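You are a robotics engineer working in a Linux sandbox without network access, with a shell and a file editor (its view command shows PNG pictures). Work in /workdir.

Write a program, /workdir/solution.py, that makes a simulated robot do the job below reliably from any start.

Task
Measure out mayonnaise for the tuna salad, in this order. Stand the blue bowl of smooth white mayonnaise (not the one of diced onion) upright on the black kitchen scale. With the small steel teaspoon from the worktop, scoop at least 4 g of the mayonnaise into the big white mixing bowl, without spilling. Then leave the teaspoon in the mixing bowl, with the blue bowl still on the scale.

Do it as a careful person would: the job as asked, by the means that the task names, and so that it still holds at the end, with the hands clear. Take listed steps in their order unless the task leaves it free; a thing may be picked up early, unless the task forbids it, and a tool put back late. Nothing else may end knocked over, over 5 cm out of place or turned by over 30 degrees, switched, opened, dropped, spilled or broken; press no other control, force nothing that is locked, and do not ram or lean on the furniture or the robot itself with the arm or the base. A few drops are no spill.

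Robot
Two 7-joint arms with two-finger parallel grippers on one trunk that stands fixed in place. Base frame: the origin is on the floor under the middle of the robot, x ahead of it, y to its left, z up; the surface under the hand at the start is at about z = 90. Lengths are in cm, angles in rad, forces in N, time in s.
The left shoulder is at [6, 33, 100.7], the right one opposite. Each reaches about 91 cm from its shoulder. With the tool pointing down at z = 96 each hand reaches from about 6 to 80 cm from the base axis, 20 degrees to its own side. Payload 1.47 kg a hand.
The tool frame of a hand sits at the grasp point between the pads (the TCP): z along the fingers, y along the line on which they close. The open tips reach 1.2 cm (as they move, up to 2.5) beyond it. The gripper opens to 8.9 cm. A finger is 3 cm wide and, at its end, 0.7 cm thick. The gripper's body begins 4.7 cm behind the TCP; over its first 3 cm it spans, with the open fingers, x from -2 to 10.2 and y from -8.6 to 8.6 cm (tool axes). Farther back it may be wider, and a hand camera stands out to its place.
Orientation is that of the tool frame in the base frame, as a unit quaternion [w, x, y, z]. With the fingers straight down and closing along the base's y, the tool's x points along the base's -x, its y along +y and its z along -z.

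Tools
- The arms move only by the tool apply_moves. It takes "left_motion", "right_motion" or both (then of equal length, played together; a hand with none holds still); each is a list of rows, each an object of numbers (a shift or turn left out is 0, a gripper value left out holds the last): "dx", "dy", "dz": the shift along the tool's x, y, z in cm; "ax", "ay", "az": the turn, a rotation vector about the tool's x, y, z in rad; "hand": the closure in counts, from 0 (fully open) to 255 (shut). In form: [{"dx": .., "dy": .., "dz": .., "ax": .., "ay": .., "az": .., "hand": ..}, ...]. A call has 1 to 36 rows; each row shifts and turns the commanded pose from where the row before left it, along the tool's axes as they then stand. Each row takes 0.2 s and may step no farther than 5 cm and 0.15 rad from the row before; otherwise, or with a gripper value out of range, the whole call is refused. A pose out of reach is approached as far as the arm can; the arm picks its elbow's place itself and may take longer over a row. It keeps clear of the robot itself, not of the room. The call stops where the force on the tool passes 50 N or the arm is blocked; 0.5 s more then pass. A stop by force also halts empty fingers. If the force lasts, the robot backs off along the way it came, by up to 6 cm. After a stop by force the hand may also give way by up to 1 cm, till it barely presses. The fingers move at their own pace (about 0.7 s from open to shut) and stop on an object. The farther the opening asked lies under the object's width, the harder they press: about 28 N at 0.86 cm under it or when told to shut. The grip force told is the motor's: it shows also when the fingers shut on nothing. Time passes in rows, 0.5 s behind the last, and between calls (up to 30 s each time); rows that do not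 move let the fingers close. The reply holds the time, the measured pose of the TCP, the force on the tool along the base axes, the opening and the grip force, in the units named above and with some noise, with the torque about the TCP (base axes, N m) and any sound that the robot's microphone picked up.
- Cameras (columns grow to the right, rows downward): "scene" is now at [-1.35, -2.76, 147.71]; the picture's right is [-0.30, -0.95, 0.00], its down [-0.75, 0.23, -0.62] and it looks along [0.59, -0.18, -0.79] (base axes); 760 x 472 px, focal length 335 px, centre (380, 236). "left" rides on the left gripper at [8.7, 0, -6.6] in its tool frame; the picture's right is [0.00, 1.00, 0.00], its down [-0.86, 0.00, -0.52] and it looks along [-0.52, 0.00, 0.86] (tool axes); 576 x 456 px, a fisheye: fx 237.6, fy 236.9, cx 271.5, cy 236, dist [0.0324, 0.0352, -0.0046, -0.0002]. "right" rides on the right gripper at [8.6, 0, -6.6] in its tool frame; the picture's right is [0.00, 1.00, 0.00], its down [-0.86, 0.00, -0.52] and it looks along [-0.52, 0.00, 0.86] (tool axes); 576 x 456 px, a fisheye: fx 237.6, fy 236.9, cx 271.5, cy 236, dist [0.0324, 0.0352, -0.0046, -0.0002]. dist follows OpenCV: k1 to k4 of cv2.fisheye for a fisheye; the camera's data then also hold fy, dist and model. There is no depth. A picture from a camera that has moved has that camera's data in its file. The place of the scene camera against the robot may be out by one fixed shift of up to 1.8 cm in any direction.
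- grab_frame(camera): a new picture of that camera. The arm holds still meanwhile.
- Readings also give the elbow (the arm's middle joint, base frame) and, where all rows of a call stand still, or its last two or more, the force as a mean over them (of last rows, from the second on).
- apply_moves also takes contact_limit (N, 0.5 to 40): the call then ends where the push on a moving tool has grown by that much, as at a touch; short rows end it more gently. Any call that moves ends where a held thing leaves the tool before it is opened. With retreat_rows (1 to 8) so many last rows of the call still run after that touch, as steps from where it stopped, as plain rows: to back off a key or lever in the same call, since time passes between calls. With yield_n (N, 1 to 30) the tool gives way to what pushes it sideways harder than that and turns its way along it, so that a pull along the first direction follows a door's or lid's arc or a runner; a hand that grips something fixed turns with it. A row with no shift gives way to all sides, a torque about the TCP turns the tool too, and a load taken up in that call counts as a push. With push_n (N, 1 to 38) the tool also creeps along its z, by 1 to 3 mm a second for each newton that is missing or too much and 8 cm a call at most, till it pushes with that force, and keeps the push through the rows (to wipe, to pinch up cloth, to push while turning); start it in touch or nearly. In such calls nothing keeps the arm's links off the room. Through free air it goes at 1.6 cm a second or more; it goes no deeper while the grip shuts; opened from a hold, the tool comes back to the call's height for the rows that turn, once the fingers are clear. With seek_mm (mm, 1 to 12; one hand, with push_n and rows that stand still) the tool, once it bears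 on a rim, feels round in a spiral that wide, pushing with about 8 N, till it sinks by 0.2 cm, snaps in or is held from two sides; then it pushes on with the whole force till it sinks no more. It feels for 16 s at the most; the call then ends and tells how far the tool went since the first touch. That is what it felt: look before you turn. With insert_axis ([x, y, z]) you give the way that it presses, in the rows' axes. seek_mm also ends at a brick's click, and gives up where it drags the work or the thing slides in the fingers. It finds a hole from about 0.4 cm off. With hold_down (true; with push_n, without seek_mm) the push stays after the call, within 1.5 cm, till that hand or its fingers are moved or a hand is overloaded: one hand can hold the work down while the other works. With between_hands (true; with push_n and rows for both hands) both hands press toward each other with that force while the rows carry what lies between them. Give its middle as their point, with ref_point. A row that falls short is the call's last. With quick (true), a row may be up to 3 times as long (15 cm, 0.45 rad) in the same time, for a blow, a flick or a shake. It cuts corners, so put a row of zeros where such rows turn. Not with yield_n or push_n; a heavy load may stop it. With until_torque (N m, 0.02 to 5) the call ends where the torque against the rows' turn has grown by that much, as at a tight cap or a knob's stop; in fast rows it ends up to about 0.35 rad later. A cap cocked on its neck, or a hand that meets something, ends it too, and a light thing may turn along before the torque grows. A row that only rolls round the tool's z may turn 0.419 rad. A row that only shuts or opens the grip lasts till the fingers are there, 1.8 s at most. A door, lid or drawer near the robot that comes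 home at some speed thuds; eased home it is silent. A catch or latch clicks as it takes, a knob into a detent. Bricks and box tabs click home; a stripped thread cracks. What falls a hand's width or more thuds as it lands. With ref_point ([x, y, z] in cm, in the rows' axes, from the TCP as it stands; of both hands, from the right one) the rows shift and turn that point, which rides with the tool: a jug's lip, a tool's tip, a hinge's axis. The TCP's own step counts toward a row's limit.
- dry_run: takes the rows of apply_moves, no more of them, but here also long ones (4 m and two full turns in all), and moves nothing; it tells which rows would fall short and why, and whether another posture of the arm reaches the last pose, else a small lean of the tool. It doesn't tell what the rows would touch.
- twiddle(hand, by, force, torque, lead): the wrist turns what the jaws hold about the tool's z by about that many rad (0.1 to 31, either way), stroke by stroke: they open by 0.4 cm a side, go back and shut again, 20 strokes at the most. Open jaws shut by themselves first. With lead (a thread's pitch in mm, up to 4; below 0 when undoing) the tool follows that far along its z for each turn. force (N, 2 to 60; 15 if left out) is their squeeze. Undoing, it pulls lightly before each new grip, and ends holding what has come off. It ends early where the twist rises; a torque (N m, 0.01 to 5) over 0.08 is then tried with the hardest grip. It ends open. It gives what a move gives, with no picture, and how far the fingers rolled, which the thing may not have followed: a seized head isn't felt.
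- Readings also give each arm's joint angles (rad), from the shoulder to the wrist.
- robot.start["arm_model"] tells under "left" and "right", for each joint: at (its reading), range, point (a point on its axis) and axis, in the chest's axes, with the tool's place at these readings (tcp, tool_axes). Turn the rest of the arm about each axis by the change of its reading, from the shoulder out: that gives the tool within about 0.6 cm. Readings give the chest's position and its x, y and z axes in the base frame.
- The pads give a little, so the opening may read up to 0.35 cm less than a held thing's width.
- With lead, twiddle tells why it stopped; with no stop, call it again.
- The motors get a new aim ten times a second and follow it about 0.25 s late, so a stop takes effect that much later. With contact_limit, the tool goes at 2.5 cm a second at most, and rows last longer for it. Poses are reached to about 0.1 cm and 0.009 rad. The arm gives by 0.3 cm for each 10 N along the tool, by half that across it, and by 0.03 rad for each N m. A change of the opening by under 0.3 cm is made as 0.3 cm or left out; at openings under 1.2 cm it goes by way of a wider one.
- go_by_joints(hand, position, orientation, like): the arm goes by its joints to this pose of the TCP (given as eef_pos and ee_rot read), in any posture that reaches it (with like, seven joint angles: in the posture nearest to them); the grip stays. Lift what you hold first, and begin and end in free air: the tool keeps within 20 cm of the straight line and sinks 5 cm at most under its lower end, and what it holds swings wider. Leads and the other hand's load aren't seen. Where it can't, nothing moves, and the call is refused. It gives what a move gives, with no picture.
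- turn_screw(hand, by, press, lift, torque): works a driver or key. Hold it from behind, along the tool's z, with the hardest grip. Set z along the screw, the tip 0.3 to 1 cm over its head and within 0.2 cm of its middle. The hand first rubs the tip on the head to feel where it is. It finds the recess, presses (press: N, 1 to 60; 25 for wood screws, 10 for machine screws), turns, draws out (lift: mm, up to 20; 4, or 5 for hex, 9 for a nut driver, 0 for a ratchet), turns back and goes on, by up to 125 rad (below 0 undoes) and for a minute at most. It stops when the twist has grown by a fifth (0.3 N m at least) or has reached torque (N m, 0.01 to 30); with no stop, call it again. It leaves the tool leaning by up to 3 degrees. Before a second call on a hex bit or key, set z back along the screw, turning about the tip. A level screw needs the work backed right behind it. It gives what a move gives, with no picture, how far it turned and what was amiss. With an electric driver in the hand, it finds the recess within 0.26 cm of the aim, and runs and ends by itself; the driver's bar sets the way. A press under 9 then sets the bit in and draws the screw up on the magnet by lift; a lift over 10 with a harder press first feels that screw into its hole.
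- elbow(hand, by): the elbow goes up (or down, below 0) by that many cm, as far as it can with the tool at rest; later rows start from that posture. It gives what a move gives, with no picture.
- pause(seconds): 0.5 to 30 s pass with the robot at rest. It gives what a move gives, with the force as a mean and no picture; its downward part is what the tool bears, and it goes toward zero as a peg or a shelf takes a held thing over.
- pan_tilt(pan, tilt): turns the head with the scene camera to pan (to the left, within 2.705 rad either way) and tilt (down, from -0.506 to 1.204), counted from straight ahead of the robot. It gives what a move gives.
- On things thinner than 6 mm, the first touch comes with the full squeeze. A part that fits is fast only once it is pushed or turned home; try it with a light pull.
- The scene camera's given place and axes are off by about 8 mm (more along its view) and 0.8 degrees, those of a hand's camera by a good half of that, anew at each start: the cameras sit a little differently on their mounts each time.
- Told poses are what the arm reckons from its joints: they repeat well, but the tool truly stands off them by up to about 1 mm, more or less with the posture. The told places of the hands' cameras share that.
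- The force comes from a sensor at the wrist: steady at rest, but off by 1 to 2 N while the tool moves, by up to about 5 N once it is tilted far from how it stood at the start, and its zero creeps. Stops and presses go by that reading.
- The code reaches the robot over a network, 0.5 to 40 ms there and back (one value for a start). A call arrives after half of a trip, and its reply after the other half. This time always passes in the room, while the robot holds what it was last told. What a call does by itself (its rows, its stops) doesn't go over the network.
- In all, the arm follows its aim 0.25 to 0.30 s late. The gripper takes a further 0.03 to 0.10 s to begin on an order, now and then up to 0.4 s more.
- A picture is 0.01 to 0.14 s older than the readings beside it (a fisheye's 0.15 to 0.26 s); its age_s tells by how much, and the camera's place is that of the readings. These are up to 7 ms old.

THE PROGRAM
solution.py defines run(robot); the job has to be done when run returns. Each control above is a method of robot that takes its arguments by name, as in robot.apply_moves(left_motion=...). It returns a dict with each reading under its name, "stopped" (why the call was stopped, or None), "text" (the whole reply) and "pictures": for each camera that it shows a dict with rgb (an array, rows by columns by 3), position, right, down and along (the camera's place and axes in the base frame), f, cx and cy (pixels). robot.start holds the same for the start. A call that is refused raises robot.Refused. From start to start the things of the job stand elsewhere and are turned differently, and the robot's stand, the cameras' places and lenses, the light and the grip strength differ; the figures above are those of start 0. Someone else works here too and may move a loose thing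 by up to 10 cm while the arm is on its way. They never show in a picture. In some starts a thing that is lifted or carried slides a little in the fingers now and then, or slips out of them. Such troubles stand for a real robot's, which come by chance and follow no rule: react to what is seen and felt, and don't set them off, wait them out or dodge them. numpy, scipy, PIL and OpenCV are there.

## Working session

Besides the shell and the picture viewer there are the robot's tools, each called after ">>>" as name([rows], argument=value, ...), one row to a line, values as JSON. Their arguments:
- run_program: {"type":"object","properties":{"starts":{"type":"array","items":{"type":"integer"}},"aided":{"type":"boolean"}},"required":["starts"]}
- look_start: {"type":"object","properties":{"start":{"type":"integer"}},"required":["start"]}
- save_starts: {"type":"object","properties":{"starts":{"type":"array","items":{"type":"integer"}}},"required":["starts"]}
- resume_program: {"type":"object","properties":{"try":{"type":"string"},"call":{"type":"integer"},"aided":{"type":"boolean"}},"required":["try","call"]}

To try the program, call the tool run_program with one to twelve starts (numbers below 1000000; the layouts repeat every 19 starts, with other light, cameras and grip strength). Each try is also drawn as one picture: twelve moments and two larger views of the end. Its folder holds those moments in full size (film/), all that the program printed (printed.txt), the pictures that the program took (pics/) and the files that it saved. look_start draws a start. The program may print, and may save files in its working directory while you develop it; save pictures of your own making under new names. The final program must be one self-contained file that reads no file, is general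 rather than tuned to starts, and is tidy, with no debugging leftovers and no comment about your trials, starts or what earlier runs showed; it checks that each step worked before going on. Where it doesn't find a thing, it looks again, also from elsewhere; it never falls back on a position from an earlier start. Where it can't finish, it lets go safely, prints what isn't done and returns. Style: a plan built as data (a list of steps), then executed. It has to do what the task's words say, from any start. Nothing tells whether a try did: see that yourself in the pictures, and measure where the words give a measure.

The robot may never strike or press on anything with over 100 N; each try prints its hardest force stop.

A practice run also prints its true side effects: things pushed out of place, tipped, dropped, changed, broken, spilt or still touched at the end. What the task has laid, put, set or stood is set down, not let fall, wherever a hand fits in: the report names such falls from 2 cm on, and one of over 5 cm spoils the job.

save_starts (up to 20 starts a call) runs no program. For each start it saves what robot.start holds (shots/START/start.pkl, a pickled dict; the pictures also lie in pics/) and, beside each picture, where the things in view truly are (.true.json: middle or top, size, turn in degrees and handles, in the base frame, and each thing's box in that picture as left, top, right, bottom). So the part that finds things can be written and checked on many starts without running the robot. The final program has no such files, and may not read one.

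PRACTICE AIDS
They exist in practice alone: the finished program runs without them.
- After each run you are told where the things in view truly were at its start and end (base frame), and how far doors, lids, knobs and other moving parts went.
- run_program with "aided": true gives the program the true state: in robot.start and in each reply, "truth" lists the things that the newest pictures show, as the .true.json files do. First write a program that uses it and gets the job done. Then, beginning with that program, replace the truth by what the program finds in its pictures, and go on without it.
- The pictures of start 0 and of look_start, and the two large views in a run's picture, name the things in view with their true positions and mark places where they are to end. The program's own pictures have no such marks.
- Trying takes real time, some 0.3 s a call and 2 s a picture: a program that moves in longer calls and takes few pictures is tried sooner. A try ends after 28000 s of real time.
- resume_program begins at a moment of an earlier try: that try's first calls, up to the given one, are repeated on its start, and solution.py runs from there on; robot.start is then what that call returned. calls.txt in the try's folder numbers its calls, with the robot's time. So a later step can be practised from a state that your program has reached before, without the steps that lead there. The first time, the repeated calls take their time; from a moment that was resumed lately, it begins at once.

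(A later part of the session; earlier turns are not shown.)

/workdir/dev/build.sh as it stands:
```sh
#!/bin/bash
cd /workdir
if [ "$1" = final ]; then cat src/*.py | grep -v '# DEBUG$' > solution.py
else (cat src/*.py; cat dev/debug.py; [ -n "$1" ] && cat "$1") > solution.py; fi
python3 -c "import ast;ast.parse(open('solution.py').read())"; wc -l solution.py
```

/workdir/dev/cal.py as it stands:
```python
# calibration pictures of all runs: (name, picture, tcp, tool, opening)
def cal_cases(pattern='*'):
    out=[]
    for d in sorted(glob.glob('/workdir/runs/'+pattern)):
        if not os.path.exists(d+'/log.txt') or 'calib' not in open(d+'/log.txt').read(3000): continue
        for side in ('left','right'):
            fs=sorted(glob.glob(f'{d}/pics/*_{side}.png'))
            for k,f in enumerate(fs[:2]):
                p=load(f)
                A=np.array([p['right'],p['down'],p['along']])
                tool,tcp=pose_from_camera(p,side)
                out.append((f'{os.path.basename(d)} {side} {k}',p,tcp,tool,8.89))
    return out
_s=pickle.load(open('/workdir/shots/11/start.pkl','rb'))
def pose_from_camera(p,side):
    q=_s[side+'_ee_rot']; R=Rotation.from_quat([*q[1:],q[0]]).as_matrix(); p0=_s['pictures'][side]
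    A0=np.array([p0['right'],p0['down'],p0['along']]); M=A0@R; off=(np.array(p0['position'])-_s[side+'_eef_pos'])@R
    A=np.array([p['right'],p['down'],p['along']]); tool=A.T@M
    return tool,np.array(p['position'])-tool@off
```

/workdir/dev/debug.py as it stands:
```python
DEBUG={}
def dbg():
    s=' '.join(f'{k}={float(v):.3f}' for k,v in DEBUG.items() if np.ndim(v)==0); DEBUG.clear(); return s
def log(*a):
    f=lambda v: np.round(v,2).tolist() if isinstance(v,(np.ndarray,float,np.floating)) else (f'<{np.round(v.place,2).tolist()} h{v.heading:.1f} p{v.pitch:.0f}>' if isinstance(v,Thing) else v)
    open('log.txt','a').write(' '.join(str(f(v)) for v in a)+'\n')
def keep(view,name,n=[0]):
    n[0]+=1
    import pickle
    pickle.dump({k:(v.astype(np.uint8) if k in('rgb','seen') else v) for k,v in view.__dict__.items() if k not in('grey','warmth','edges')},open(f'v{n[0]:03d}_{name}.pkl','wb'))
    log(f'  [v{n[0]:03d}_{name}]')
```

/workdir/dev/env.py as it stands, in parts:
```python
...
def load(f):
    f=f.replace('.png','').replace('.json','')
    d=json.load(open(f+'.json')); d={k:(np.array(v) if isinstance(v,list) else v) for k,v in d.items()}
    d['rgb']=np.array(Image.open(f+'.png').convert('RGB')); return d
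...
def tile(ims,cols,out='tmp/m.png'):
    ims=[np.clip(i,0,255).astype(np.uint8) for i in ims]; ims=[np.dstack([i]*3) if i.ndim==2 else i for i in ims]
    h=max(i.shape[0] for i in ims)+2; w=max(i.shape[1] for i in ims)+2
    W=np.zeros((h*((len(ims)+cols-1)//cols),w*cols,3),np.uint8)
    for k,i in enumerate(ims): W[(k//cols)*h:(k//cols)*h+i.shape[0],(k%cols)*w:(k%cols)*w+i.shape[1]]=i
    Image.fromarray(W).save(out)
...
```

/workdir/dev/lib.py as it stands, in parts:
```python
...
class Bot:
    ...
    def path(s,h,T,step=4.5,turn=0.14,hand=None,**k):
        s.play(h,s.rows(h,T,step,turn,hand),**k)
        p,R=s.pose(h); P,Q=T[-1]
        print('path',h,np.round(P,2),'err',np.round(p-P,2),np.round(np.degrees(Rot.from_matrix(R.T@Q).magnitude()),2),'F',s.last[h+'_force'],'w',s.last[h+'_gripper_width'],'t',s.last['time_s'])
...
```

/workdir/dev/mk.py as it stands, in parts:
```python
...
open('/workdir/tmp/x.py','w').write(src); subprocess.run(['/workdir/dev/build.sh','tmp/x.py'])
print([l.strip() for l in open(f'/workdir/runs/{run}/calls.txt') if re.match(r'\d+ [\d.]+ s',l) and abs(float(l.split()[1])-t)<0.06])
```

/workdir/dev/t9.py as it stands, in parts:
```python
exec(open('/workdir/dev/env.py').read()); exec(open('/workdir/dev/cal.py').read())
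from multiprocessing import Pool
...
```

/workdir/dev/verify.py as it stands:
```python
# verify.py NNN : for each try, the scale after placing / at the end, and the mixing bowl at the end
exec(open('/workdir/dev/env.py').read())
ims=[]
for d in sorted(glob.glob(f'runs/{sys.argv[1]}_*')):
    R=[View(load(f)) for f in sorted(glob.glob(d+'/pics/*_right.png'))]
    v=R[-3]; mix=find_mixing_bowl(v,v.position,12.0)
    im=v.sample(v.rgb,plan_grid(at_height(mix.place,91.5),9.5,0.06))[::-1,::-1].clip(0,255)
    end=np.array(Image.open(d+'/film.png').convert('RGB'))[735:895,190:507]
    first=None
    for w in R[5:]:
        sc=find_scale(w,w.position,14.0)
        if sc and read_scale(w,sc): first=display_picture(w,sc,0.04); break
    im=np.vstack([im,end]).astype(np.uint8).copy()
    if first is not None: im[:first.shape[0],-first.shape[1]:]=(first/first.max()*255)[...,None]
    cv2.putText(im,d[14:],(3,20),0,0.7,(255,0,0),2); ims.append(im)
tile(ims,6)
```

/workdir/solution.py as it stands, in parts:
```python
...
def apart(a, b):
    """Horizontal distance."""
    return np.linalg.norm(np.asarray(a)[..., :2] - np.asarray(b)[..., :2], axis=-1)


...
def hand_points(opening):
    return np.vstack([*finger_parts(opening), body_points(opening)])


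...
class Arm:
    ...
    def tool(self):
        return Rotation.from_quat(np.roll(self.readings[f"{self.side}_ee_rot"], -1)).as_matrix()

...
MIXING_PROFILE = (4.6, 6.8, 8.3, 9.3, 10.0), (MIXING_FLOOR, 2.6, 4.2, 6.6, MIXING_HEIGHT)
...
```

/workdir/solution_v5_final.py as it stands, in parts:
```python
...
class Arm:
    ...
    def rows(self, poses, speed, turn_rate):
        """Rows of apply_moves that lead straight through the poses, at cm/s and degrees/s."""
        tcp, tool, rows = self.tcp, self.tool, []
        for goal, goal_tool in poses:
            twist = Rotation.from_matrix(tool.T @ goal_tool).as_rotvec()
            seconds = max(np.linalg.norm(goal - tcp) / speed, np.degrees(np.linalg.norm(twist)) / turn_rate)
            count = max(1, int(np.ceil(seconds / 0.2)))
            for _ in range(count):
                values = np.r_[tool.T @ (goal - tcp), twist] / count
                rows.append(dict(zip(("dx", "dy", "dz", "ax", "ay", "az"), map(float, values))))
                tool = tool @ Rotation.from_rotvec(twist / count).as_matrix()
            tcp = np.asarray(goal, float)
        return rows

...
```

View /workdir/tmp/m.png

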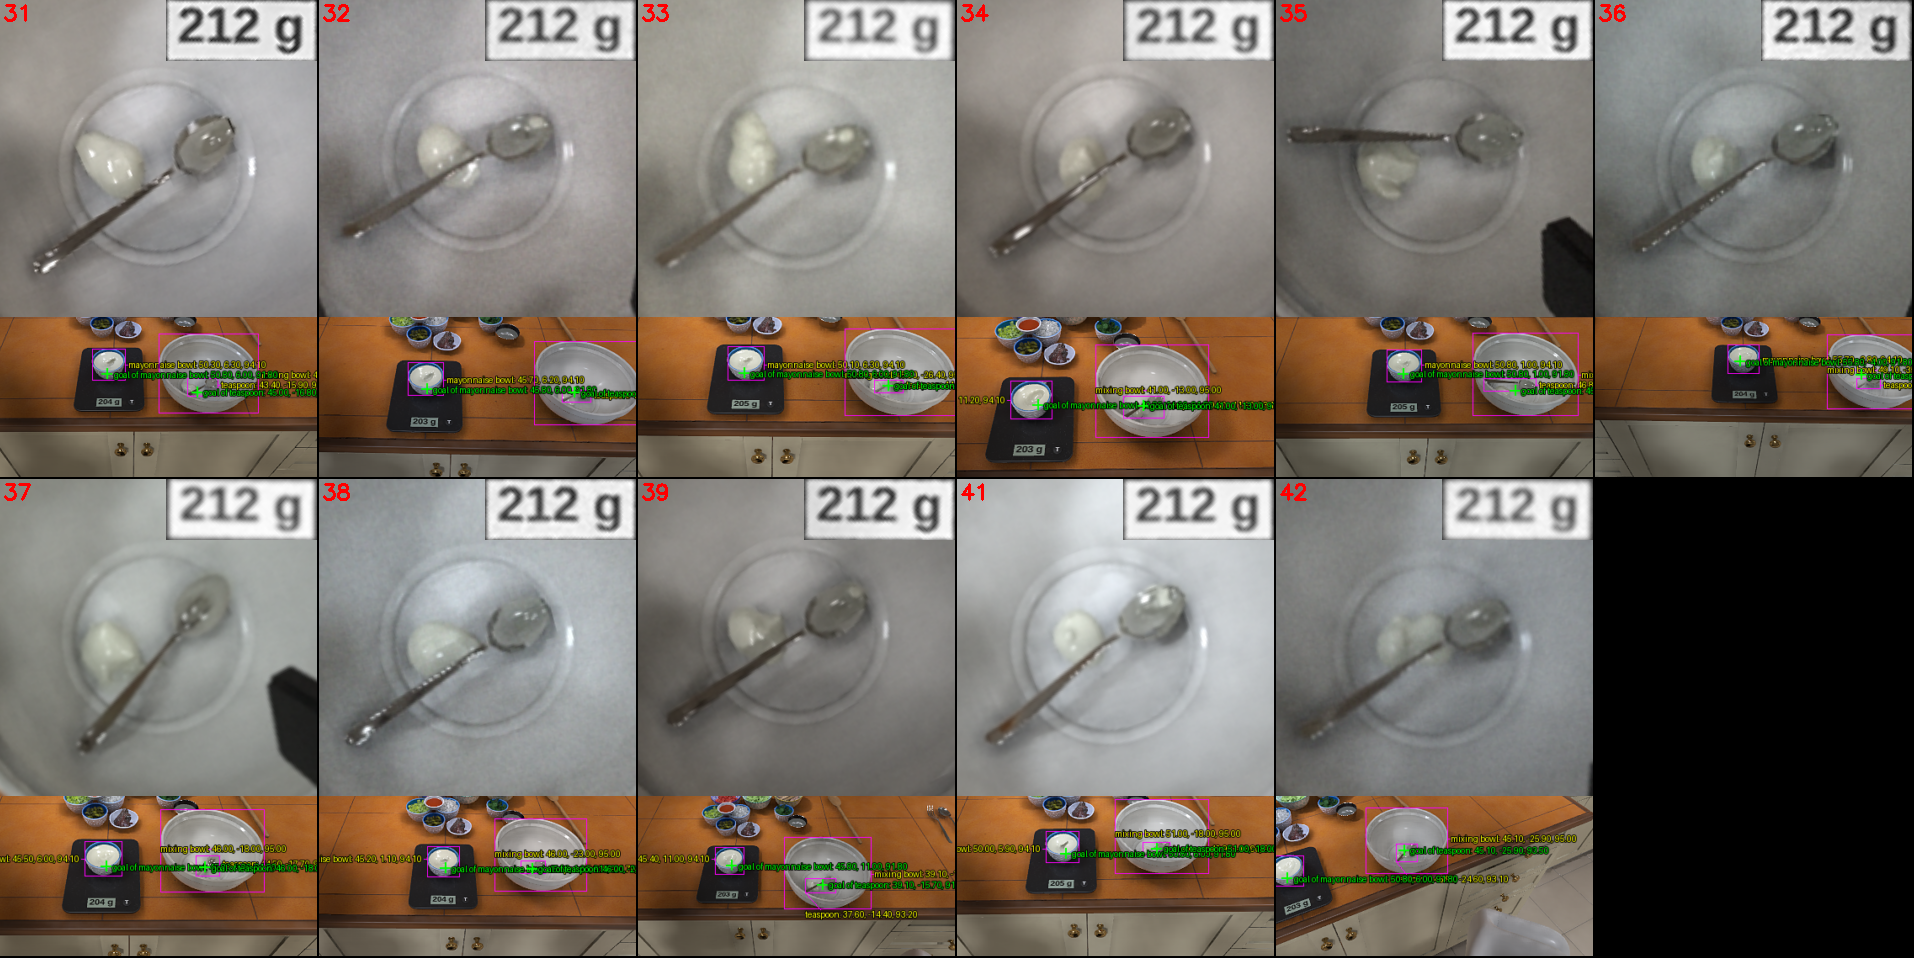

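```bash
cd /workdir; cat > tmp/a.py <<'E'
exec(open('/workdir/dev/env.py').read()); exec(open('/workdir/dev/cal.py').read())
ims=[]
for s in (35,37,33):
    d=f'runs/036_start{s}'; calls=open(d+'/calls.txt').read().splitlines()
    fs=sorted(glob.glob(d+'/pics/*_left.png'))[-4:]
    for f in fs:
        p=load(f); n=int(os.path.basename(f)[:3]); print(s,n,np.round(pose_from_camera(p,'left')[1],1))
        im=p['rgb'][60:420,90:450].copy(); cv2.putText(im,f'{s}/{n}',(3,20),0,0.6,(255,0,0),2); ims.append(im)
    n0=int(os.path.basename(fs[0])[:3]); print(' | '.join(c.replace(' s ',' ').replace('apply_moves','mv') for c in calls if c.split()[0].isdigit() and n0-1<=int(c.split()[0])<n0+17))
tile(ims[:8],4)
E
python3 tmp/a.py
```

```text
35 104 [ 41.5 -12.8 104.9]
35 112 [ 37.2 -15.1 104.7]
35 115 [ 41.4 -12.6 105. ]
35 137 [ 45.    4.8 105.4]
103 172.8 grab_frame | 104 174.1 mv | 105 175.1 pause | 106 175.2 grab_frame | 107 176.7 mv | 108 177.8 pause | 109 177.8 grab_frame | 110 181.9 mv | 111 183.2 go_by_joints | 112 186.5 mv | 113 187.5 pause | 114 187.6 grab_frame | 115 189.2 mv | 116 190.9 go_by_joints
37 134 [ 40.8  -5.5 104.8]
37 141 [ 36.7  -8.2 104.8]
37 145 [ 40.9  -5.6 104.9]
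37 166 [ 40.    9.8 105.6]
133 210.4 grab_frame | 134 214.9 mv | 135 216.5 go_by_joints | 136 219.6 mv | 137 220.7 pause | 138 220.7 grab_frame | 139 222.3 mv | 140 223.8 go_by_joints
33 100 [ 37.1 -16.  104.9]
33 103 [ 41.4 -13.7 105. ]
33 107 [ 42.3 -22.3 100.7]
33 131 [ 44.8   9.5 105.6]
99 150.9 grab_frame | 100 152.3 mv | 101 153.3 pause | 102 153.3 grab_frame | 103 155.1 mv | 104 156.1 pause | 105 156.1 grab_frame | 106 160.3 mv | 107 162.5 go_by_joints | 108 166.5 mv | 109 167.5 pause | 110 167.5 grab_frame | 111 169.9 mv | 112 172.3 go_by_joints
```

View /workdir/tmp/m.png

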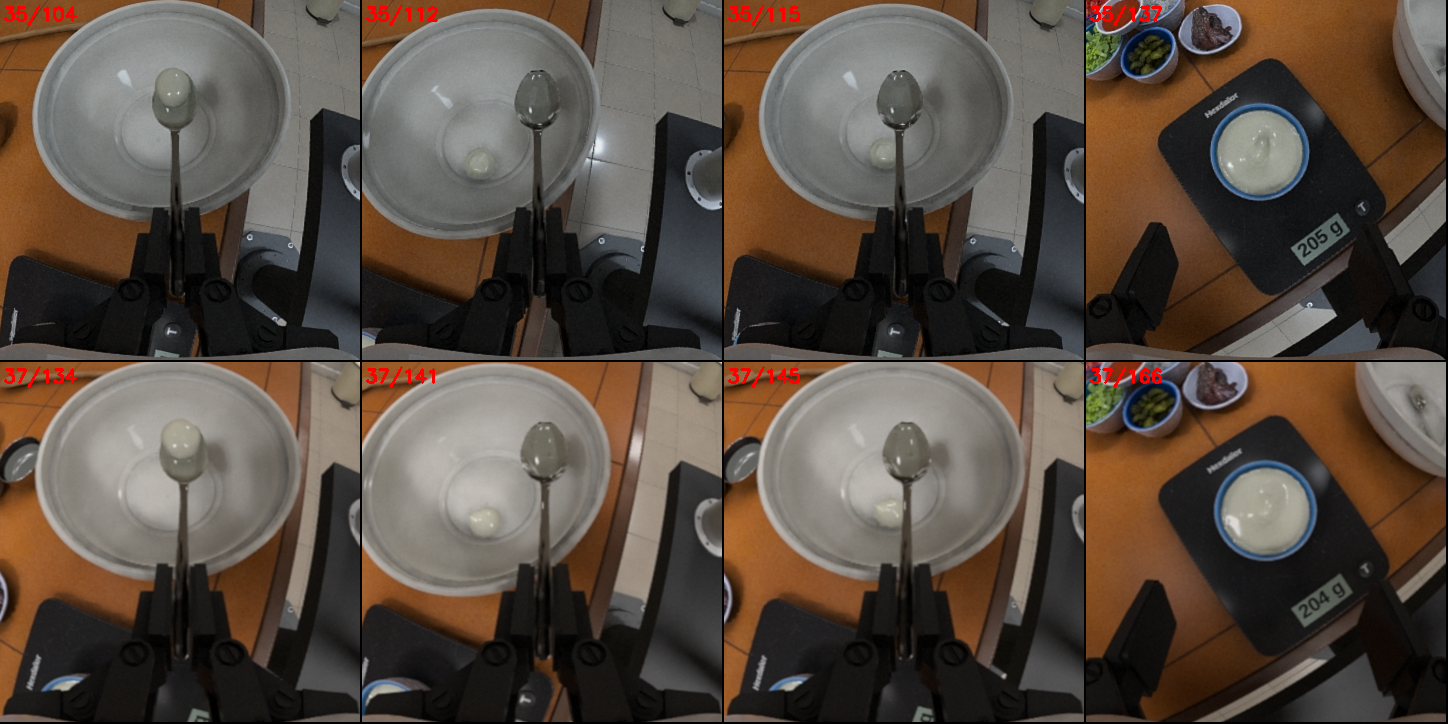

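```bash
cd /workdir && sed -n 94,99p runs/036_start35/calls.txt | tr '\n' '|'; echo; sed -n 116,124p runs/036_start37/calls.txt | tr '\n' '|'; echo; sed -n 85,92p runs/036_start33/calls.txt | tr '\n' '|'; cat > tmp/x.py <<'E'

def run(robot):
    s = robot.start
    print(s.get('stopped'), s['left_eef_pos'], s['left_force'], s['left_gripper_width'], s.get('sound'))
    tcp = np.array(s['left_eef_pos']); tool = Rotation.from_quat(np.roll(s['left_ee_rot'], -1)).as_matrix()
    r = robot.grab_frame(camera='left')
    mix = [o for o in r['truth'] if o['name'] == 'mixing bowl'][0]['centre']
    print([(o['centre'], o['yaw'], o['tilt']) for o in r['truth'] if o['name'] == 'teaspoon'])
    P = tcp + hand_points(0.8) @ tool.T
    prof = np.stack([np.interp(np.linspace(0, 5, 80), range(6), [*v, e]) for v, e in zip(MIXING_PROFILE, (10.9, 10))], -1)
    print('gap hand-bowl', np.linalg.norm(np.stack([apart(P, mix), P[:, 2] - 90], -1)[:, None] - prof, axis=-1).min())
E
dev/build.sh tmp/x.py
```

```text
94 161.3 s pause|95 161.4 s grab_frame|96 162.9 s apply_moves|97 164.3 s apply_moves|98 165.6 s apply_moves|99 168.4 s go_by_joints|
116 190.8 s grab_frame|117 192.5 s apply_moves|118 193.6 s pause|119 193.6 s grab_frame|120 195.1 s apply_moves|121 196.4 s apply_moves|122 197.8 s apply_moves|123 200.7 s go_by_joints|124 201.4 s apply_moves|
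85 133.3 s pause|86 133.4 s grab_frame|87 135.7 s apply_moves|88 136.8 s pause|89 136.8 s grab_frame|90 137.7 s apply_moves|91 139.7 s apply_moves|92 140.7 s apply_moves|1681 solution.py
```

>>> resume_program(try="runs/036_start35", call=96, aided=true)

```text
start 35: the program ran to its end; ended at 163 s after 1 calls; force stops 0; side effects: none; picture: runs/037_start35/film.png
truly, at the start (base frame, cm): mayonnaise bowl middle [74.4, -8.5, 92.3], turned -90.0 degrees; kitchen scale pan top [50.8, 1.0, 91.8], turned -90.0 degrees; teaspoon middle [41.2, 21.1, 90.7], turned 72.0 degrees; mixing bowl middle [45.9, -25.5, 95.0], turned -98.0 degrees; kitchen scale tare button middle [40.4, -4.5, 91.9], slid to -0.0 (shut 0.0, open 0.2); kitchen scale middle [49.0, 1.0, 90.9], turned -90.0 degrees
truly, at the end (base frame, cm): mayonnaise bowl middle [50.8, 1.0, 94.1], turned -90.0 degrees; kitchen scale pan top [50.8, 1.0, 91.8], turned -90.0 degrees; teaspoon middle [46.8, -24.0, 93.0], turned -88.0 degrees; mixing bowl middle [45.9, -25.5, 95.0], turned -99.0 degrees; kitchen scale tare button middle [40.4, -4.5, 91.9], slid to -0.0 (shut 0.0, open 0.2); kitchen scale middle [49.0, 1.0, 90.9], turned -90.0 degrees; anchovy fillet middle [65.1, -2.5, 91.3], turned -97.0 degrees; anchovy fillet middle [66.5, -4.0, 91.2], turned -91.0 degrees; anchovy fillet middle [67.1, -5.6, 90.7], turned -98.0 degrees; steel cup middle [70.9, -20.9, 91.6], turned -90.0 degrees; anchovy fillet middle [67.4, -2.4, 91.4], turned -90.0 degrees; anchovy dish middle [67.9, -3.5, 91.1], turned -90.0 degrees; anchovy fillet middle [68.4, -4.4, 91.4], turned -90.0 degrees; anchovy fillet middle [68.6, -4.8, 90.9], turned -93.0 degrees; anchovy fillet middle [67.9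, -4.1, 91.2], turned -93.0 degrees; anchovy fillet middle [68.3, -3.1, 91.3], turned -88.0 degrees
truly, parts that move: kitchen scale tare button slides from 0 (shut) to 2 (open) mm: -0 at the start, -0 to -0 on the way, -0 at the end
stopped in row 4 (left hand): the held thing left the tool; the commanded pose is now the measured one [41.4, -17.19, 104.56] [-0.4, 0.2, 0.5] 0.0 None
[([46.8, -24.0, 93.0], -88.0, 22)]
gap hand-bowl 1.7166000401728672
```

>>> resume_program(try="runs/036_start37", call=120, aided=true)

```text
start 37: the program ran to its end; ended at 195 s after 1 calls; force stops 0; side effects: none; picture: runs/038_start37/film.png
truly, at the start (base frame, cm): mayonnaise bowl middle [69.4, -3.5, 92.3], turned -90.0 degrees; kitchen scale pan top [45.8, 6.0, 91.8], turned -90.0 degrees; teaspoon middle [36.8, 25.0, 90.7], turned -138.0 degrees; mixing bowl middle [46.0, -18.0, 95.0], turned -90.0 degrees; kitchen scale middle [44.0, 6.0, 90.9], turned -90.0 degrees; kitchen scale tare button middle [35.4, 0.5, 91.9], slid to -0.0 (shut 0.0, open 0.2); gherkin piece middle [62.9, 9.1, 92.9], turned -108.0 degrees; gherkin bowl middle [63.5, 9.3, 92.0], turned -90.0 degrees; gherkin piece middle [64.5, 8.1, 92.6], turned -119.0 degrees; steel cup middle [65.9, -15.9, 91.6], turned -90.0 degrees; anchovy fillet middle [62.4, 2.6, 91.4], turned -90.0 degrees; chilli sauce dish middle [69.2, 9.4, 95.7], turned -90.0 degrees; anchovy fillet middle [61.5, 0.9, 91.2], turned -91.0 degrees
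truly, at the end (base frame, cm): mayonnaise bowl middle [45.5, 6.0, 94.1], turned -90.0 degrees; kitchen scale pan top [45.8, 6.0, 91.8], turned -90.0 degrees; teaspoon middle [44.5, -17.7, 92.5], turned -40.0 degrees; mixing bowl middle [46.0, -18.0, 95.0], turned -90.0 degrees; kitchen scale tare button middle [35.4, 0.5, 91.9], slid to -0.0 (shut 0.0, open 0.2); kitchen scale middle [44.0, 6.0, 90.9], turned -90.0 degrees; anchovy fillet middle [60.1, 2.5, 91.3], turned -97.0 degrees; anchovy fillet middle [61.5, 0.9, 91.2], turned -91.0 degrees; anchovy fillet middle [62.1, -0.6, 90.7], turned -98.0 degrees; anchovy fillet middle [62.4, 2.6, 91.4], turned -90.0 degrees; anchovy dish middle [62.9, 1.5, 91.1], turned -90.0 degrees; anchovy fillet middle [63.4, 0.6, 91.4], turned -90.0 degrees; anchovy fillet middle [62.9, 0.9, 91.2], turned -93.0 degrees; anchovy fillet middle [63.6, 0.2, 90.9], turned -93.0 degrees; anchovy fillet middle [63.3, 1.8, 91.3], turned -88.0 degrees; anchovy fillet middle [63.4, 2.8, 91.1], turned -90.0 degrees
truly, parts that move: kitchen scale tare button slides from 0 (shut) to 2 (open) mm: -0 at the start, -0 to -0 on the way, -0 at the end
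stopped in row 3 (left hand): the held thing left the tool; the commanded pose is now the measured one [41.04, -9.08, 104.63] [0.0, 0.1, -0.5] 0.0 None
[([44.5, -17.7, 92.5], -40.0, 170)]
gap hand-bowl 1.7033633775708845
```

```bash
cd /workdir && dev/build.sh final && cmp solution.py solution_v5_final.py && echo same
```

```text
1626 solution.py
same
```

>>> run_program(starts=[43,44,45,46,47,48,49,50,51,52,53,54])

```text
start 43: the program ran to its end; ended at 364 s after 248 calls; force stops 0; side effects: none; picture: runs/039_start43/film.png
truly, at the start (base frame, cm): mayonnaise bowl middle [74.4, -3.5, 92.3], turned -90.0 degrees; kitchen scale pan top [50.8, 6.0, 91.8], turned -90.0 degrees; teaspoon middle [56.7, 23.7, 90.7], turned 170.0 degrees; mixing bowl middle [45.3, -28.4, 95.0], turned -162.0 degrees; kitchen scale tare button middle [40.4, 0.5, 91.9], slid to -0.0 (shut 0.0, open 0.2); kitchen scale middle [49.0, 6.0, 90.9], turned -90.0 degrees
truly, at the end (base frame, cm): mayonnaise bowl middle [50.6, 6.2, 94.1], turned -95.0 degrees; kitchen scale pan top [50.8, 6.0, 91.8], turned -90.0 degrees; teaspoon middle [43.7, -27.0, 93.2], turned -57.0 degrees; mixing bowl middle [45.3, -28.4, 95.0], turned -162.0 degrees
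truly, parts that move: kitchen scale tare button slides from 0 (shut) to 2 (open) mm: -0 at the start, -0 to -0 on the way, -0 at the end
While trying to stand the blue bowl on the scale: the blue bowl slipped out of the fingers.
While trying to scoop at least 4 g of mayonnaise into the mixing bowl: the teaspoon slipped out of the fingers.
While trying to scoop at least 4 g of mayonnaise into the mixing bowl: the teaspoon has to be picked up again.
Done: the scale lost 8 g; the mixing bowl holds about 8 g.

start 44: the program ran to its end; ended at 241 s after 160 calls; force stops 0; side effects: none; picture: runs/039_start44/film.png
truly, at the start (base frame, cm): mayonnaise bowl middle [64.4, -3.5, 92.3], turned -90.0 degrees; kitchen scale pan top [40.8, 6.0, 91.8], turned -90.0 degrees; teaspoon middle [31.9, 27.3, 90.7], turned -138.0 degrees; mixing bowl middle [43.5, -16.3, 95.0], turned 174.0 degrees; kitchen scale middle [39.0, 6.0, 90.9], turned -90.0 degrees; kitchen scale tare button middle [30.4, 0.5, 91.9], slid to -0.0 (shut 0.0, open 0.2); gherkin piece middle [57.9, 9.1, 92.9], turned -108.0 degrees; gherkin piece middle [58.4, 11.3, 93.1], turned 54.0 degrees; gherkin piece middle [58.9, 10.0, 92.8], turned -69.0 degrees; gherkin bowl middle [58.5, 9.3, 92.0], turned -90.0 degrees; gherkin piece middle [59.5, 8.1, 92.6], turned -119.0 degrees; gherkin piece middle [60.4, 8.1, 93.2], turned -114.0 degrees; anchovy fillet middle [57.4, 2.6, 91.4], turned -90.0 degrees; chilli sauce dish middle [64.2, 9.4, 95.7], turned -90.0 degrees; anchovy fillet middle [56.5, 1.0, 91.2], turned -91.0 degrees; anchovy fillet middle [58.4, 2.8, 91.1], turned -90.0 degrees
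truly, at the end (base frame, cm): mayonnaise bowl middle [40.5, 5.9, 94.1], turned -89.0 degrees; kitchen scale pan top [40.8, 6.0, 91.8], turned -90.0 degrees; teaspoon middle [41.8, -15.5, 93.0], turned -52.0 degrees; mixing bowl middle [43.5, -16.3, 95.0], turned 174.0 degrees
truly, parts that move: kitchen scale tare button slides from 0 (shut) to 2 (open) mm: -0 at the start, -0 to -0 on the way, -0 at the end
While trying to pick up the teaspoon: the teaspoon is no longer where it was.
Done: the scale lost 8 g; the mixing bowl holds about 8 g.

start 45: the program ran to its end; ended at 310 s after 214 calls; force stops 0; side effects: none; picture: runs/039_start45/film.png
truly, at the start (base frame, cm): mayonnaise bowl middle [64.4, 1.5, 92.3], turned -90.0 degrees; kitchen scale pan top [40.8, 11.0, 91.8], turned -90.0 degrees; teaspoon middle [40.3, 32.1, 90.7], turned -89.0 degrees; mixing bowl middle [41.0, -13.0, 95.0], turned -90.0 degrees; kitchen scale middle [39.0, 11.0, 90.9], turned -90.0 degrees; kitchen scale tare button middle [30.4, 5.5, 91.9], slid to -0.0 (shut 0.0, open 0.2); gherkin piece middle [57.9, 14.1, 92.9], turned -108.0 degrees; gherkin piece middle [59.5, 13.1, 92.6], turned -119.0 degrees; gherkin bowl middle [58.5, 14.3, 92.0], turned -90.0 degrees; gherkin piece middle [60.4, 13.1, 93.2], turned -114.0 degrees; anchovy fillet middle [56.5, 6.0, 91.2], turned -91.0 degrees; anchovy fillet middle [57.4, 7.6, 91.4], turned -90.0 degrees; chilli sauce dish middle [64.2, 14.4, 95.7], turned -90.0 degrees; anchovy dish middle [57.9, 6.5, 91.1], turned -90.0 degrees; anchovy fillet middle [57.9, 5.9, 91.2], turned -93.0 degrees; anchovy fillet middle [58.4, 7.8, 91.1], turned -90.0 degrees
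truly, at the end (base frame, cm): mayonnaise bowl middle [40.6, 11.3, 94.1], turned -89.0 degrees; kitchen scale pan top [40.8, 11.0, 91.8], turned -90.0 degrees; teaspoon middle [39.7, -12.2, 93.0], turned -55.0 degrees; mixing bowl middle [41.0, -13.0, 95.0], turned -90.0 degrees
truly, parts that move: kitchen scale tare button slides from 0 (shut) to 2 (open) mm: -0 at the start, -0 to -0 on the way, -0 at the end
While trying to scoop at least 4 g of mayonnaise into the mixing bowl: the teaspoon slipped out of the fingers.
While trying to scoop at least 4 g of mayonnaise into the mixing bowl: the teaspoon has to be picked up again.
While trying to pick up the teaspoon: the fingers missed the teaspoon.
While trying to pick up the teaspoon: the teaspoon slipped out of the fingers.
While trying to pick up the teaspoon: the teaspoon slipped out of the fingers.
While trying to leave the teaspoon in the mixing bowl: the teaspoon slipped out of the fingers.
Done: the scale lost 8 g; the mixing bowl holds about 8 g.

start 46: the program ran to its end; ended at 208 s after 136 calls; force stops 0; side effects: none; picture: runs/039_start46/film.png
truly, at the start (base frame, cm): mayonnaise bowl middle [69.4, 1.5, 92.3], turned -90.0 degrees; kitchen scale pan top [45.8, 11.0, 91.8], turned -90.0 degrees; teaspoon middle [41.8, 28.8, 90.7], turned 115.0 degrees; mixing bowl middle [46.0, -13.0, 95.0], turned -90.0 degrees; kitchen scale tare button middle [35.4, 5.5, 91.9], slid to -0.0 (shut 0.0, open 0.2); kitchen scale middle [44.0, 11.0, 90.9], turned -90.0 degrees; steel cup middle [65.9, -10.9, 91.6], turned -90.0 degrees; anchovy fillet middle [61.5, 5.9, 91.2], turned -91.0 degrees
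truly, at the end (base frame, cm): mayonnaise bowl middle [45.5, 10.9, 94.1], turned -90.0 degrees; kitchen scale pan top [45.8, 11.0, 91.8], turned -90.0 degrees; teaspoon middle [45.0, -12.1, 92.9], turned -52.0 degrees; mixing bowl middle [46.0, -13.0, 95.0], turned -90.0 degrees
truly, parts that move: kitchen scale tare button slides from 0 (shut) to 2 (open) mm: -0 at the start, -0 to -0 on the way, -0 at the end
Done: the scale lost 9 g; the mixing bowl holds about 9 g.

start 47: the program ran to its end; ended at 232 s after 161 calls; force stops 0; side effects: none; picture: runs/039_start47/film.png
truly, at the start (base frame, cm): mayonnaise bowl middle [69.4, -3.5, 92.3], turned -90.0 degrees; kitchen scale pan top [45.8, 6.0, 91.8], turned -90.0 degrees; teaspoon middle [42.0, 29.4, 90.7], turned -148.0 degrees; mixing bowl middle [48.0, -17.0, 95.0], turned 179.0 degrees; kitchen scale tare button middle [35.4, 0.5, 91.9], slid to -0.0 (shut 0.0, open 0.2); kitchen scale middle [44.0, 6.0, 90.9], turned -90.0 degrees
truly, at the end (base frame, cm): mayonnaise bowl middle [45.8, 6.2, 94.1], turned -87.0 degrees; kitchen scale pan top [45.8, 6.0, 91.8], turned -90.0 degrees; teaspoon middle [46.4, -16.3, 93.1], turned -50.0 degrees; mixing bowl middle [48.0, -17.0, 95.0], turned 179.0 degrees
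truly, parts that move: kitchen scale tare button slides from 0 (shut) to 2 (open) mm: -0 at the start, -0 to -0 on the way, -0 at the end
While trying to stand the blue bowl on the scale: the blue bowl slipped out of the fingers.
Done: the scale lost 9 g; the mixing bowl holds about 9 g.

start 48: the program ran to its end; ended at 459 s after 353 calls; force stops 0; side effects: none; picture: runs/039_start48/film.png
truly, at the start (base frame, cm): mayonnaise bowl middle [69.4, -8.5, 92.3], turned -90.0 degrees; kitchen scale pan top [45.8, 1.0, 91.8], turned -90.0 degrees; teaspoon middle [45.0, 19.8, 90.7], turned -91.0 degrees; mixing bowl middle [46.0, -23.0, 95.0], turned -90.0 degrees; kitchen scale middle [44.0, 1.0, 90.9], turned -90.0 degrees; kitchen scale tare button middle [35.4, -4.5, 91.9], slid to -0.0 (shut 0.0, open 0.2); gherkin piece middle [62.9, 4.1, 92.9], turned -108.0 degrees; gherkin bowl middle [63.5, 4.3, 92.0], turned -90.0 degrees; gherkin piece middle [64.5, 3.1, 92.6], turned -119.0 degrees; anchovy fillet middle [62.4, -2.4, 91.4], turned -90.0 degrees; anchovy fillet middle [61.5, -4.0, 91.2], turned -91.0 degrees; chilli sauce dish middle [69.2, 4.4, 95.7], turned -90.0 degrees; anchovy fillet middle [63.4, -2.1, 91.1], turned -90.0 degrees; anchovy dish middle [62.9, -3.5, 91.1], turned -90.0 degrees; anchovy fillet middle [63.3, -3.1, 91.3], turned -88.0 degrees; anchovy fillet middle [62.9, -4.1, 91.2], turned -93.0 degrees
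truly, at the end (base frame, cm): mayonnaise bowl middle [45.8, 1.3, 94.1], turned -90.0 degrees; kitchen scale pan top [45.8, 1.0, 91.8], turned -90.0 degrees; teaspoon middle [41.6, -23.7, 94.8], turned 27.0 degrees; mixing bowl middle [46.0, -23.0, 95.0], turned -90.0 degrees
truly, parts that move: kitchen scale tare button slides from 0 (shut) to 2 (open) mm: -0 at the start, -0 to -0 on the way, -0 at the end
While trying to scoop at least 4 g of mayonnaise into the mixing bowl: the teaspoon slipped out of the fingers.
While trying to scoop at least 4 g of mayonnaise into the mixing bowl: the teaspoon has to be picked up again.
While trying to scoop at least 4 g of mayonnaise into the mixing bowl: the teaspoon slipped out of the fingers.
Done: the scale lost 8 g; the mixing bowl holds about 8 g.

start 49: the program ran to its end; ended at 238 s after 154 calls; force stops 0; side effects: none; picture: runs/039_start49/film.png
truly, at the start (base frame, cm): mayonnaise bowl middle [69.4, -3.5, 92.3], turned -90.0 degrees; kitchen scale pan top [45.8, 6.0, 91.8], turned -90.0 degrees; teaspoon middle [40.2, 22.0, 90.7], turned -7.0 degrees; mixing bowl middle [46.0, -18.0, 95.0], turned -90.0 degrees; kitchen scale tare button middle [35.4, 0.5, 91.9], slid to -0.0 (shut 0.0, open 0.2); kitchen scale middle [44.0, 6.0, 90.9], turned -90.0 degrees; steel cup middle [65.9, -15.9, 91.6], turned -90.0 degrees; anchovy fillet middle [61.5, 0.9, 91.2], turned -91.0 degrees; anchovy fillet middle [62.9, 0.9, 91.2], turned -93.0 degrees; anchovy fillet middle [62.4, 2.6, 91.4], turned -90.0 degrees; anchovy dish middle [62.9, 1.5, 91.1], turned -90.0 degrees; anchovy fillet middle [63.6, 0.2, 90.9], turned -93.0 degrees; anchovy fillet middle [63.4, 0.6, 91.4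], turned -90.0 degrees; anchovy fillet middle [63.3, 1.8, 91.3], turned -88.0 degrees; anchovy fillet middle [63.4, 2.8, 91.1], turned -90.0 degrees
truly, at the end (base frame, cm): mayonnaise bowl middle [45.4, 6.1, 94.1], turned -90.0 degrees; kitchen scale pan top [45.8, 6.0, 91.8], turned -90.0 degrees; teaspoon middle [44.7, -17.1, 93.0], turned -54.0 degrees; mixing bowl middle [46.0, -18.0, 95.0], turned -90.0 degrees
truly, parts that move: kitchen scale tare button slides from 0 (shut) to 2 (open) mm: -0 at the start, -0 to -0 on the way, -0 at the end
Done: the scale lost 8 g; the mixing bowl holds about 8 g.

start 50: the program ran to its end; ended at 214 s after 136 calls; force stops 0; side effects: none; picture: runs/039_start50/film.png
truly, at the start (base frame, cm): mayonnaise bowl middle [74.4, -3.5, 92.3], turned -90.0 degrees; kitchen scale pan top [50.8, 6.0, 91.8], turned -90.0 degrees; teaspoon middle [49.8, 19.8, 90.7], turned -19.0 degrees; mixing bowl middle [45.0, -16.8, 95.0], turned -5.0 degrees; kitchen scale tare button middle [40.4, 0.5, 91.9], slid to -0.0 (shut 0.0, open 0.2); kitchen scale middle [49.0, 6.0, 90.9], turned -90.0 degrees
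truly, at the end (base frame, cm): mayonnaise bowl middle [50.8, 5.9, 94.1], turned -90.0 degrees; kitchen scale pan top [50.8, 6.0, 91.8], turned -90.0 degrees; teaspoon middle [43.3, -15.5, 93.2], turned -52.0 degrees; mixing bowl middle [45.0, -16.8, 95.0], turned -5.0 degrees
truly, parts that move: kitchen scale tare button slides from 0 (shut) to 2 (open) mm: -0 at the start, -0 to -0 on the way, -0 at the end
While trying to pick up the teaspoon: the teaspoon is no longer where it was.
Done: the scale lost 8 g; the mixing bowl holds about 8 g.

start 51: the program ran to its end; ended at 306 s after 218 calls; force stops 0; side effects: none; picture: runs/039_start51/film.png
truly, at the start (base frame, cm): mayonnaise bowl middle [69.4, -3.5, 92.3], turned -90.0 degrees; kitchen scale pan top [45.8, 6.0, 91.8], turned -90.0 degrees; teaspoon middle [49.9, 25.2, 90.7], turned -115.0 degrees; mixing bowl middle [43.3, -29.5, 95.0], turned -179.0 degrees; kitchen scale middle [44.0, 6.0, 90.9], turned -90.0 degrees; kitchen scale tare button middle [35.4, 0.5, 91.9], slid to -0.0 (shut 0.0, open 0.2); gherkin piece middle [62.9, 9.1, 92.9], turned -108.0 degrees; gherkin bowl middle [63.5, 9.3, 92.0], turned -90.0 degrees; anchovy fillet middle [61.5, 0.9, 91.2], turned -91.0 degrees; anchovy fillet middle [62.4, 2.6, 91.4], turned -90.0 degrees; anchovy dish middle [62.9, 1.5, 91.1], turned -90.0 degrees; anchovy fillet middle [62.9, 0.9, 91.2], turned -93.0 degrees; anchovy fillet middle [63.4, 2.8, 91.1], turned -90.0 degrees; chilli sauce dish middle [69.2, 9.4, 95.7], turned -90.0 degrees; anchovy fillet middle [63.3, 1.8, 91.3], turned -88.0 degrees; anchovy fillet middle [63.4, 0.6, 91.4], turned -90.0 degrees
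truly, at the end (base frame, cm): mayonnaise bowl middle [45.2, 6.0, 94.1], turned -90.0 degrees; kitchen scale pan top [45.8, 6.0, 91.8], turned -90.0 degrees; teaspoon middle [42.2, -28.1, 93.1], turned -61.0 degrees; mixing bowl middle [43.3, -29.5, 95.0], turned -179.0 degrees
truly, parts that move: kitchen scale tare button slides from 0 (shut) to 2 (open) mm: -0 at the start, -0 to -0 on the way, -0 at the end
While trying to pick up the teaspoon: the teaspoon is no longer where it was.
Done: the scale lost 6 g; the mixing bowl holds about 6 g.

start 52: the program ran to its end; ended at 190 s after 121 calls; force stops 0; side effects: none; picture: runs/039_start52/film.png
truly, at the start (base frame, cm): mayonnaise bowl middle [74.4, -3.5, 92.3], turned -90.0 degrees; kitchen scale pan top [50.8, 6.0, 91.8], turned -90.0 degrees; teaspoon middle [47.7, 21.5, 90.7], turned -37.0 degrees; mixing bowl middle [45.5, -26.4, 95.0], turned 105.0 degrees; kitchen scale tare button middle [40.4, 0.5, 91.9], slid to -0.0 (shut 0.0, open 0.2); kitchen scale middle [49.0, 6.0, 90.9], turned -90.0 degrees
truly, at the end (base frame, cm): mayonnaise bowl middle [50.3, 6.2, 94.1], turned -90.0 degrees; kitchen scale pan top [50.8, 6.0, 91.8], turned -90.0 degrees; teaspoon middle [43.9, -25.1, 93.2], turned -57.0 degrees; mixing bowl middle [45.5, -26.4, 95.0], turned 105.0 degrees
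truly, parts that move: kitchen scale tare button slides from 0 (shut) to 2 (open) mm: -0 at the start, -0 to -0 on the way, -0 at the end
Done: the scale lost 8 g; the mixing bowl holds about 8 g.

start 53: the program ran to its end; ended at 252 s after 166 calls; force stops 0; side effects: none; picture: runs/039_start53/film.png
truly, at the start (base frame, cm): mayonnaise bowl middle [64.4, 1.5, 92.3], turned -90.0 degrees; kitchen scale pan top [40.8, 11.0, 91.8], turned -90.0 degrees; teaspoon middle [32.5, 33.2, 90.7], turned 3.0 degrees; mixing bowl middle [41.0, -13.0, 95.0], turned -90.0 degrees; kitchen scale middle [39.0, 11.0, 90.9], turned -90.0 degrees; kitchen scale tare button middle [30.4, 5.5, 91.9], slid to -0.0 (shut 0.0, open 0.2); gherkin piece middle [57.9, 14.1, 92.9], turned -108.0 degrees; gherkin bowl middle [58.5, 14.3, 92.0], turned -90.0 degrees; chilli sauce dish middle [64.2, 14.4, 95.7], turned -90.0 degrees; anchovy fillet middle [57.4, 7.6, 91.4], turned -90.0 degrees; anchovy fillet middle [56.5, 6.0, 91.2], turned -91.0 degrees; anchovy fillet middle [58.4, 7.8, 91.1], turned -90.0 degrees; anchovy dish middle [57.9, 6.5, 91.1], turned -90.0 degrees; anchovy fillet middle [57.9, 5.9, 91.2], turned -93.0 degrees; anchovy fillet middle [58.3, 6.8, 91.3], turned -88.0 degrees; anchovy fillet middle [58.4, 5.6, 91.4], turned -90.0 degrees
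truly, at the end (base frame, cm): mayonnaise bowl middle [40.6, 11.0, 94.1], turned -88.0 degrees; kitchen scale pan top [40.8, 11.0, 91.8], turned -90.0 degrees; teaspoon middle [39.4, -11.6, 93.2], turned -53.0 degrees; mixing bowl middle [41.0, -13.0, 95.0], turned -90.0 degrees
truly, parts that move: kitchen scale tare button slides from 0 (shut) to 2 (open) mm: -0 at the start, -0 to -0 on the way, -0 at the end
While trying to pick up the teaspoon: the teaspoon slipped out of the fingers.
Done: the scale lost 6 g; the mixing bowl holds about 6 g.

start 54: the program ran to its end; ended at 173 s after 112 calls; force stops 0; side effects: none; picture: runs/039_start54/film.png
truly, at the start (base frame, cm): mayonnaise bowl middle [74.4, -8.5, 92.3], turned -90.0 degrees; kitchen scale pan top [50.8, 1.0, 91.8], turned -90.0 degrees; teaspoon middle [41.2, 21.1, 90.7], turned 72.0 degrees; mixing bowl middle [45.9, -25.5, 95.0], turned -99.0 degrees; kitchen scale tare button middle [40.4, -4.5, 91.9], slid to -0.0 (shut 0.0, open 0.2); kitchen scale middle [49.0, 1.0, 90.9], turned -90.0 degrees
truly, at the end (base frame, cm): mayonnaise bowl middle [50.4, 1.1, 94.1], turned -90.0 degrees; kitchen scale pan top [50.8, 1.0, 91.8], turned -90.0 degrees; teaspoon middle [44.7, -24.1, 93.1], turned -57.0 degrees; mixing bowl middle [45.9, -25.5, 95.0], turned -99.0 degrees
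truly, parts that move: kitchen scale tare button slides from 0 (shut) to 2 (open) mm: -0 at the start, -0 to -0 on the way, -0 at the end
Done: the scale lost 8 g; the mixing bowl holds about 8 g.
```

```bash
cd /workdir && cmp solution.py solution_v5_final.py && echo same && python3 dev/verify.py 039 && ls -la tmp/m.png && cat dev/verify.py && ls
```

```text
same
-rw-r--r-- 1 agent agent 1961681 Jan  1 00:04 tmp/m.png
# verify.py NNN : for each try, the scale after placing / at the end, and the mixing bowl at the end
exec(open('/workdir/dev/env.py').read())
ims=[]
for d in sorted(glob.glob(f'runs/{sys.argv[1]}_*')):
    R=[View(load(f)) for f in sorted(glob.glob(d+'/pics/*_right.png'))]
    v=R[-3]; mix=find_mixing_bowl(v,v.position,12.0)
    im=v.sample(v.rgb,plan_grid(at_height(mix.place,91.5),9.5,0.06))[::-1,::-1].clip(0,255)
    end=np.array(Image.open(d+'/film.png').convert('RGB'))[735:895,190:507]
    first=None
    for w in R[5:]:
        sc=find_scale(w,w.position,14.0)
        if sc and read_scale(w,sc): first=display_picture(w,sc,0.04); break
    im=np.vstack([im,end]).astype(np.uint8).copy()
    if first is not None: im[:first.shape[0],-first.shape[1]:]=(first/first.max()*255)[...,None]
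    cv2.putText(im,d[14:],(3,20),0,0.7,(255,0,0),2); ims.append(im)
tile(ims,6)
dev
pics
runs
shots
solution.py
solution_v5_final.py
src
src_v1
src_v3
src_v4
start0
tmp
```

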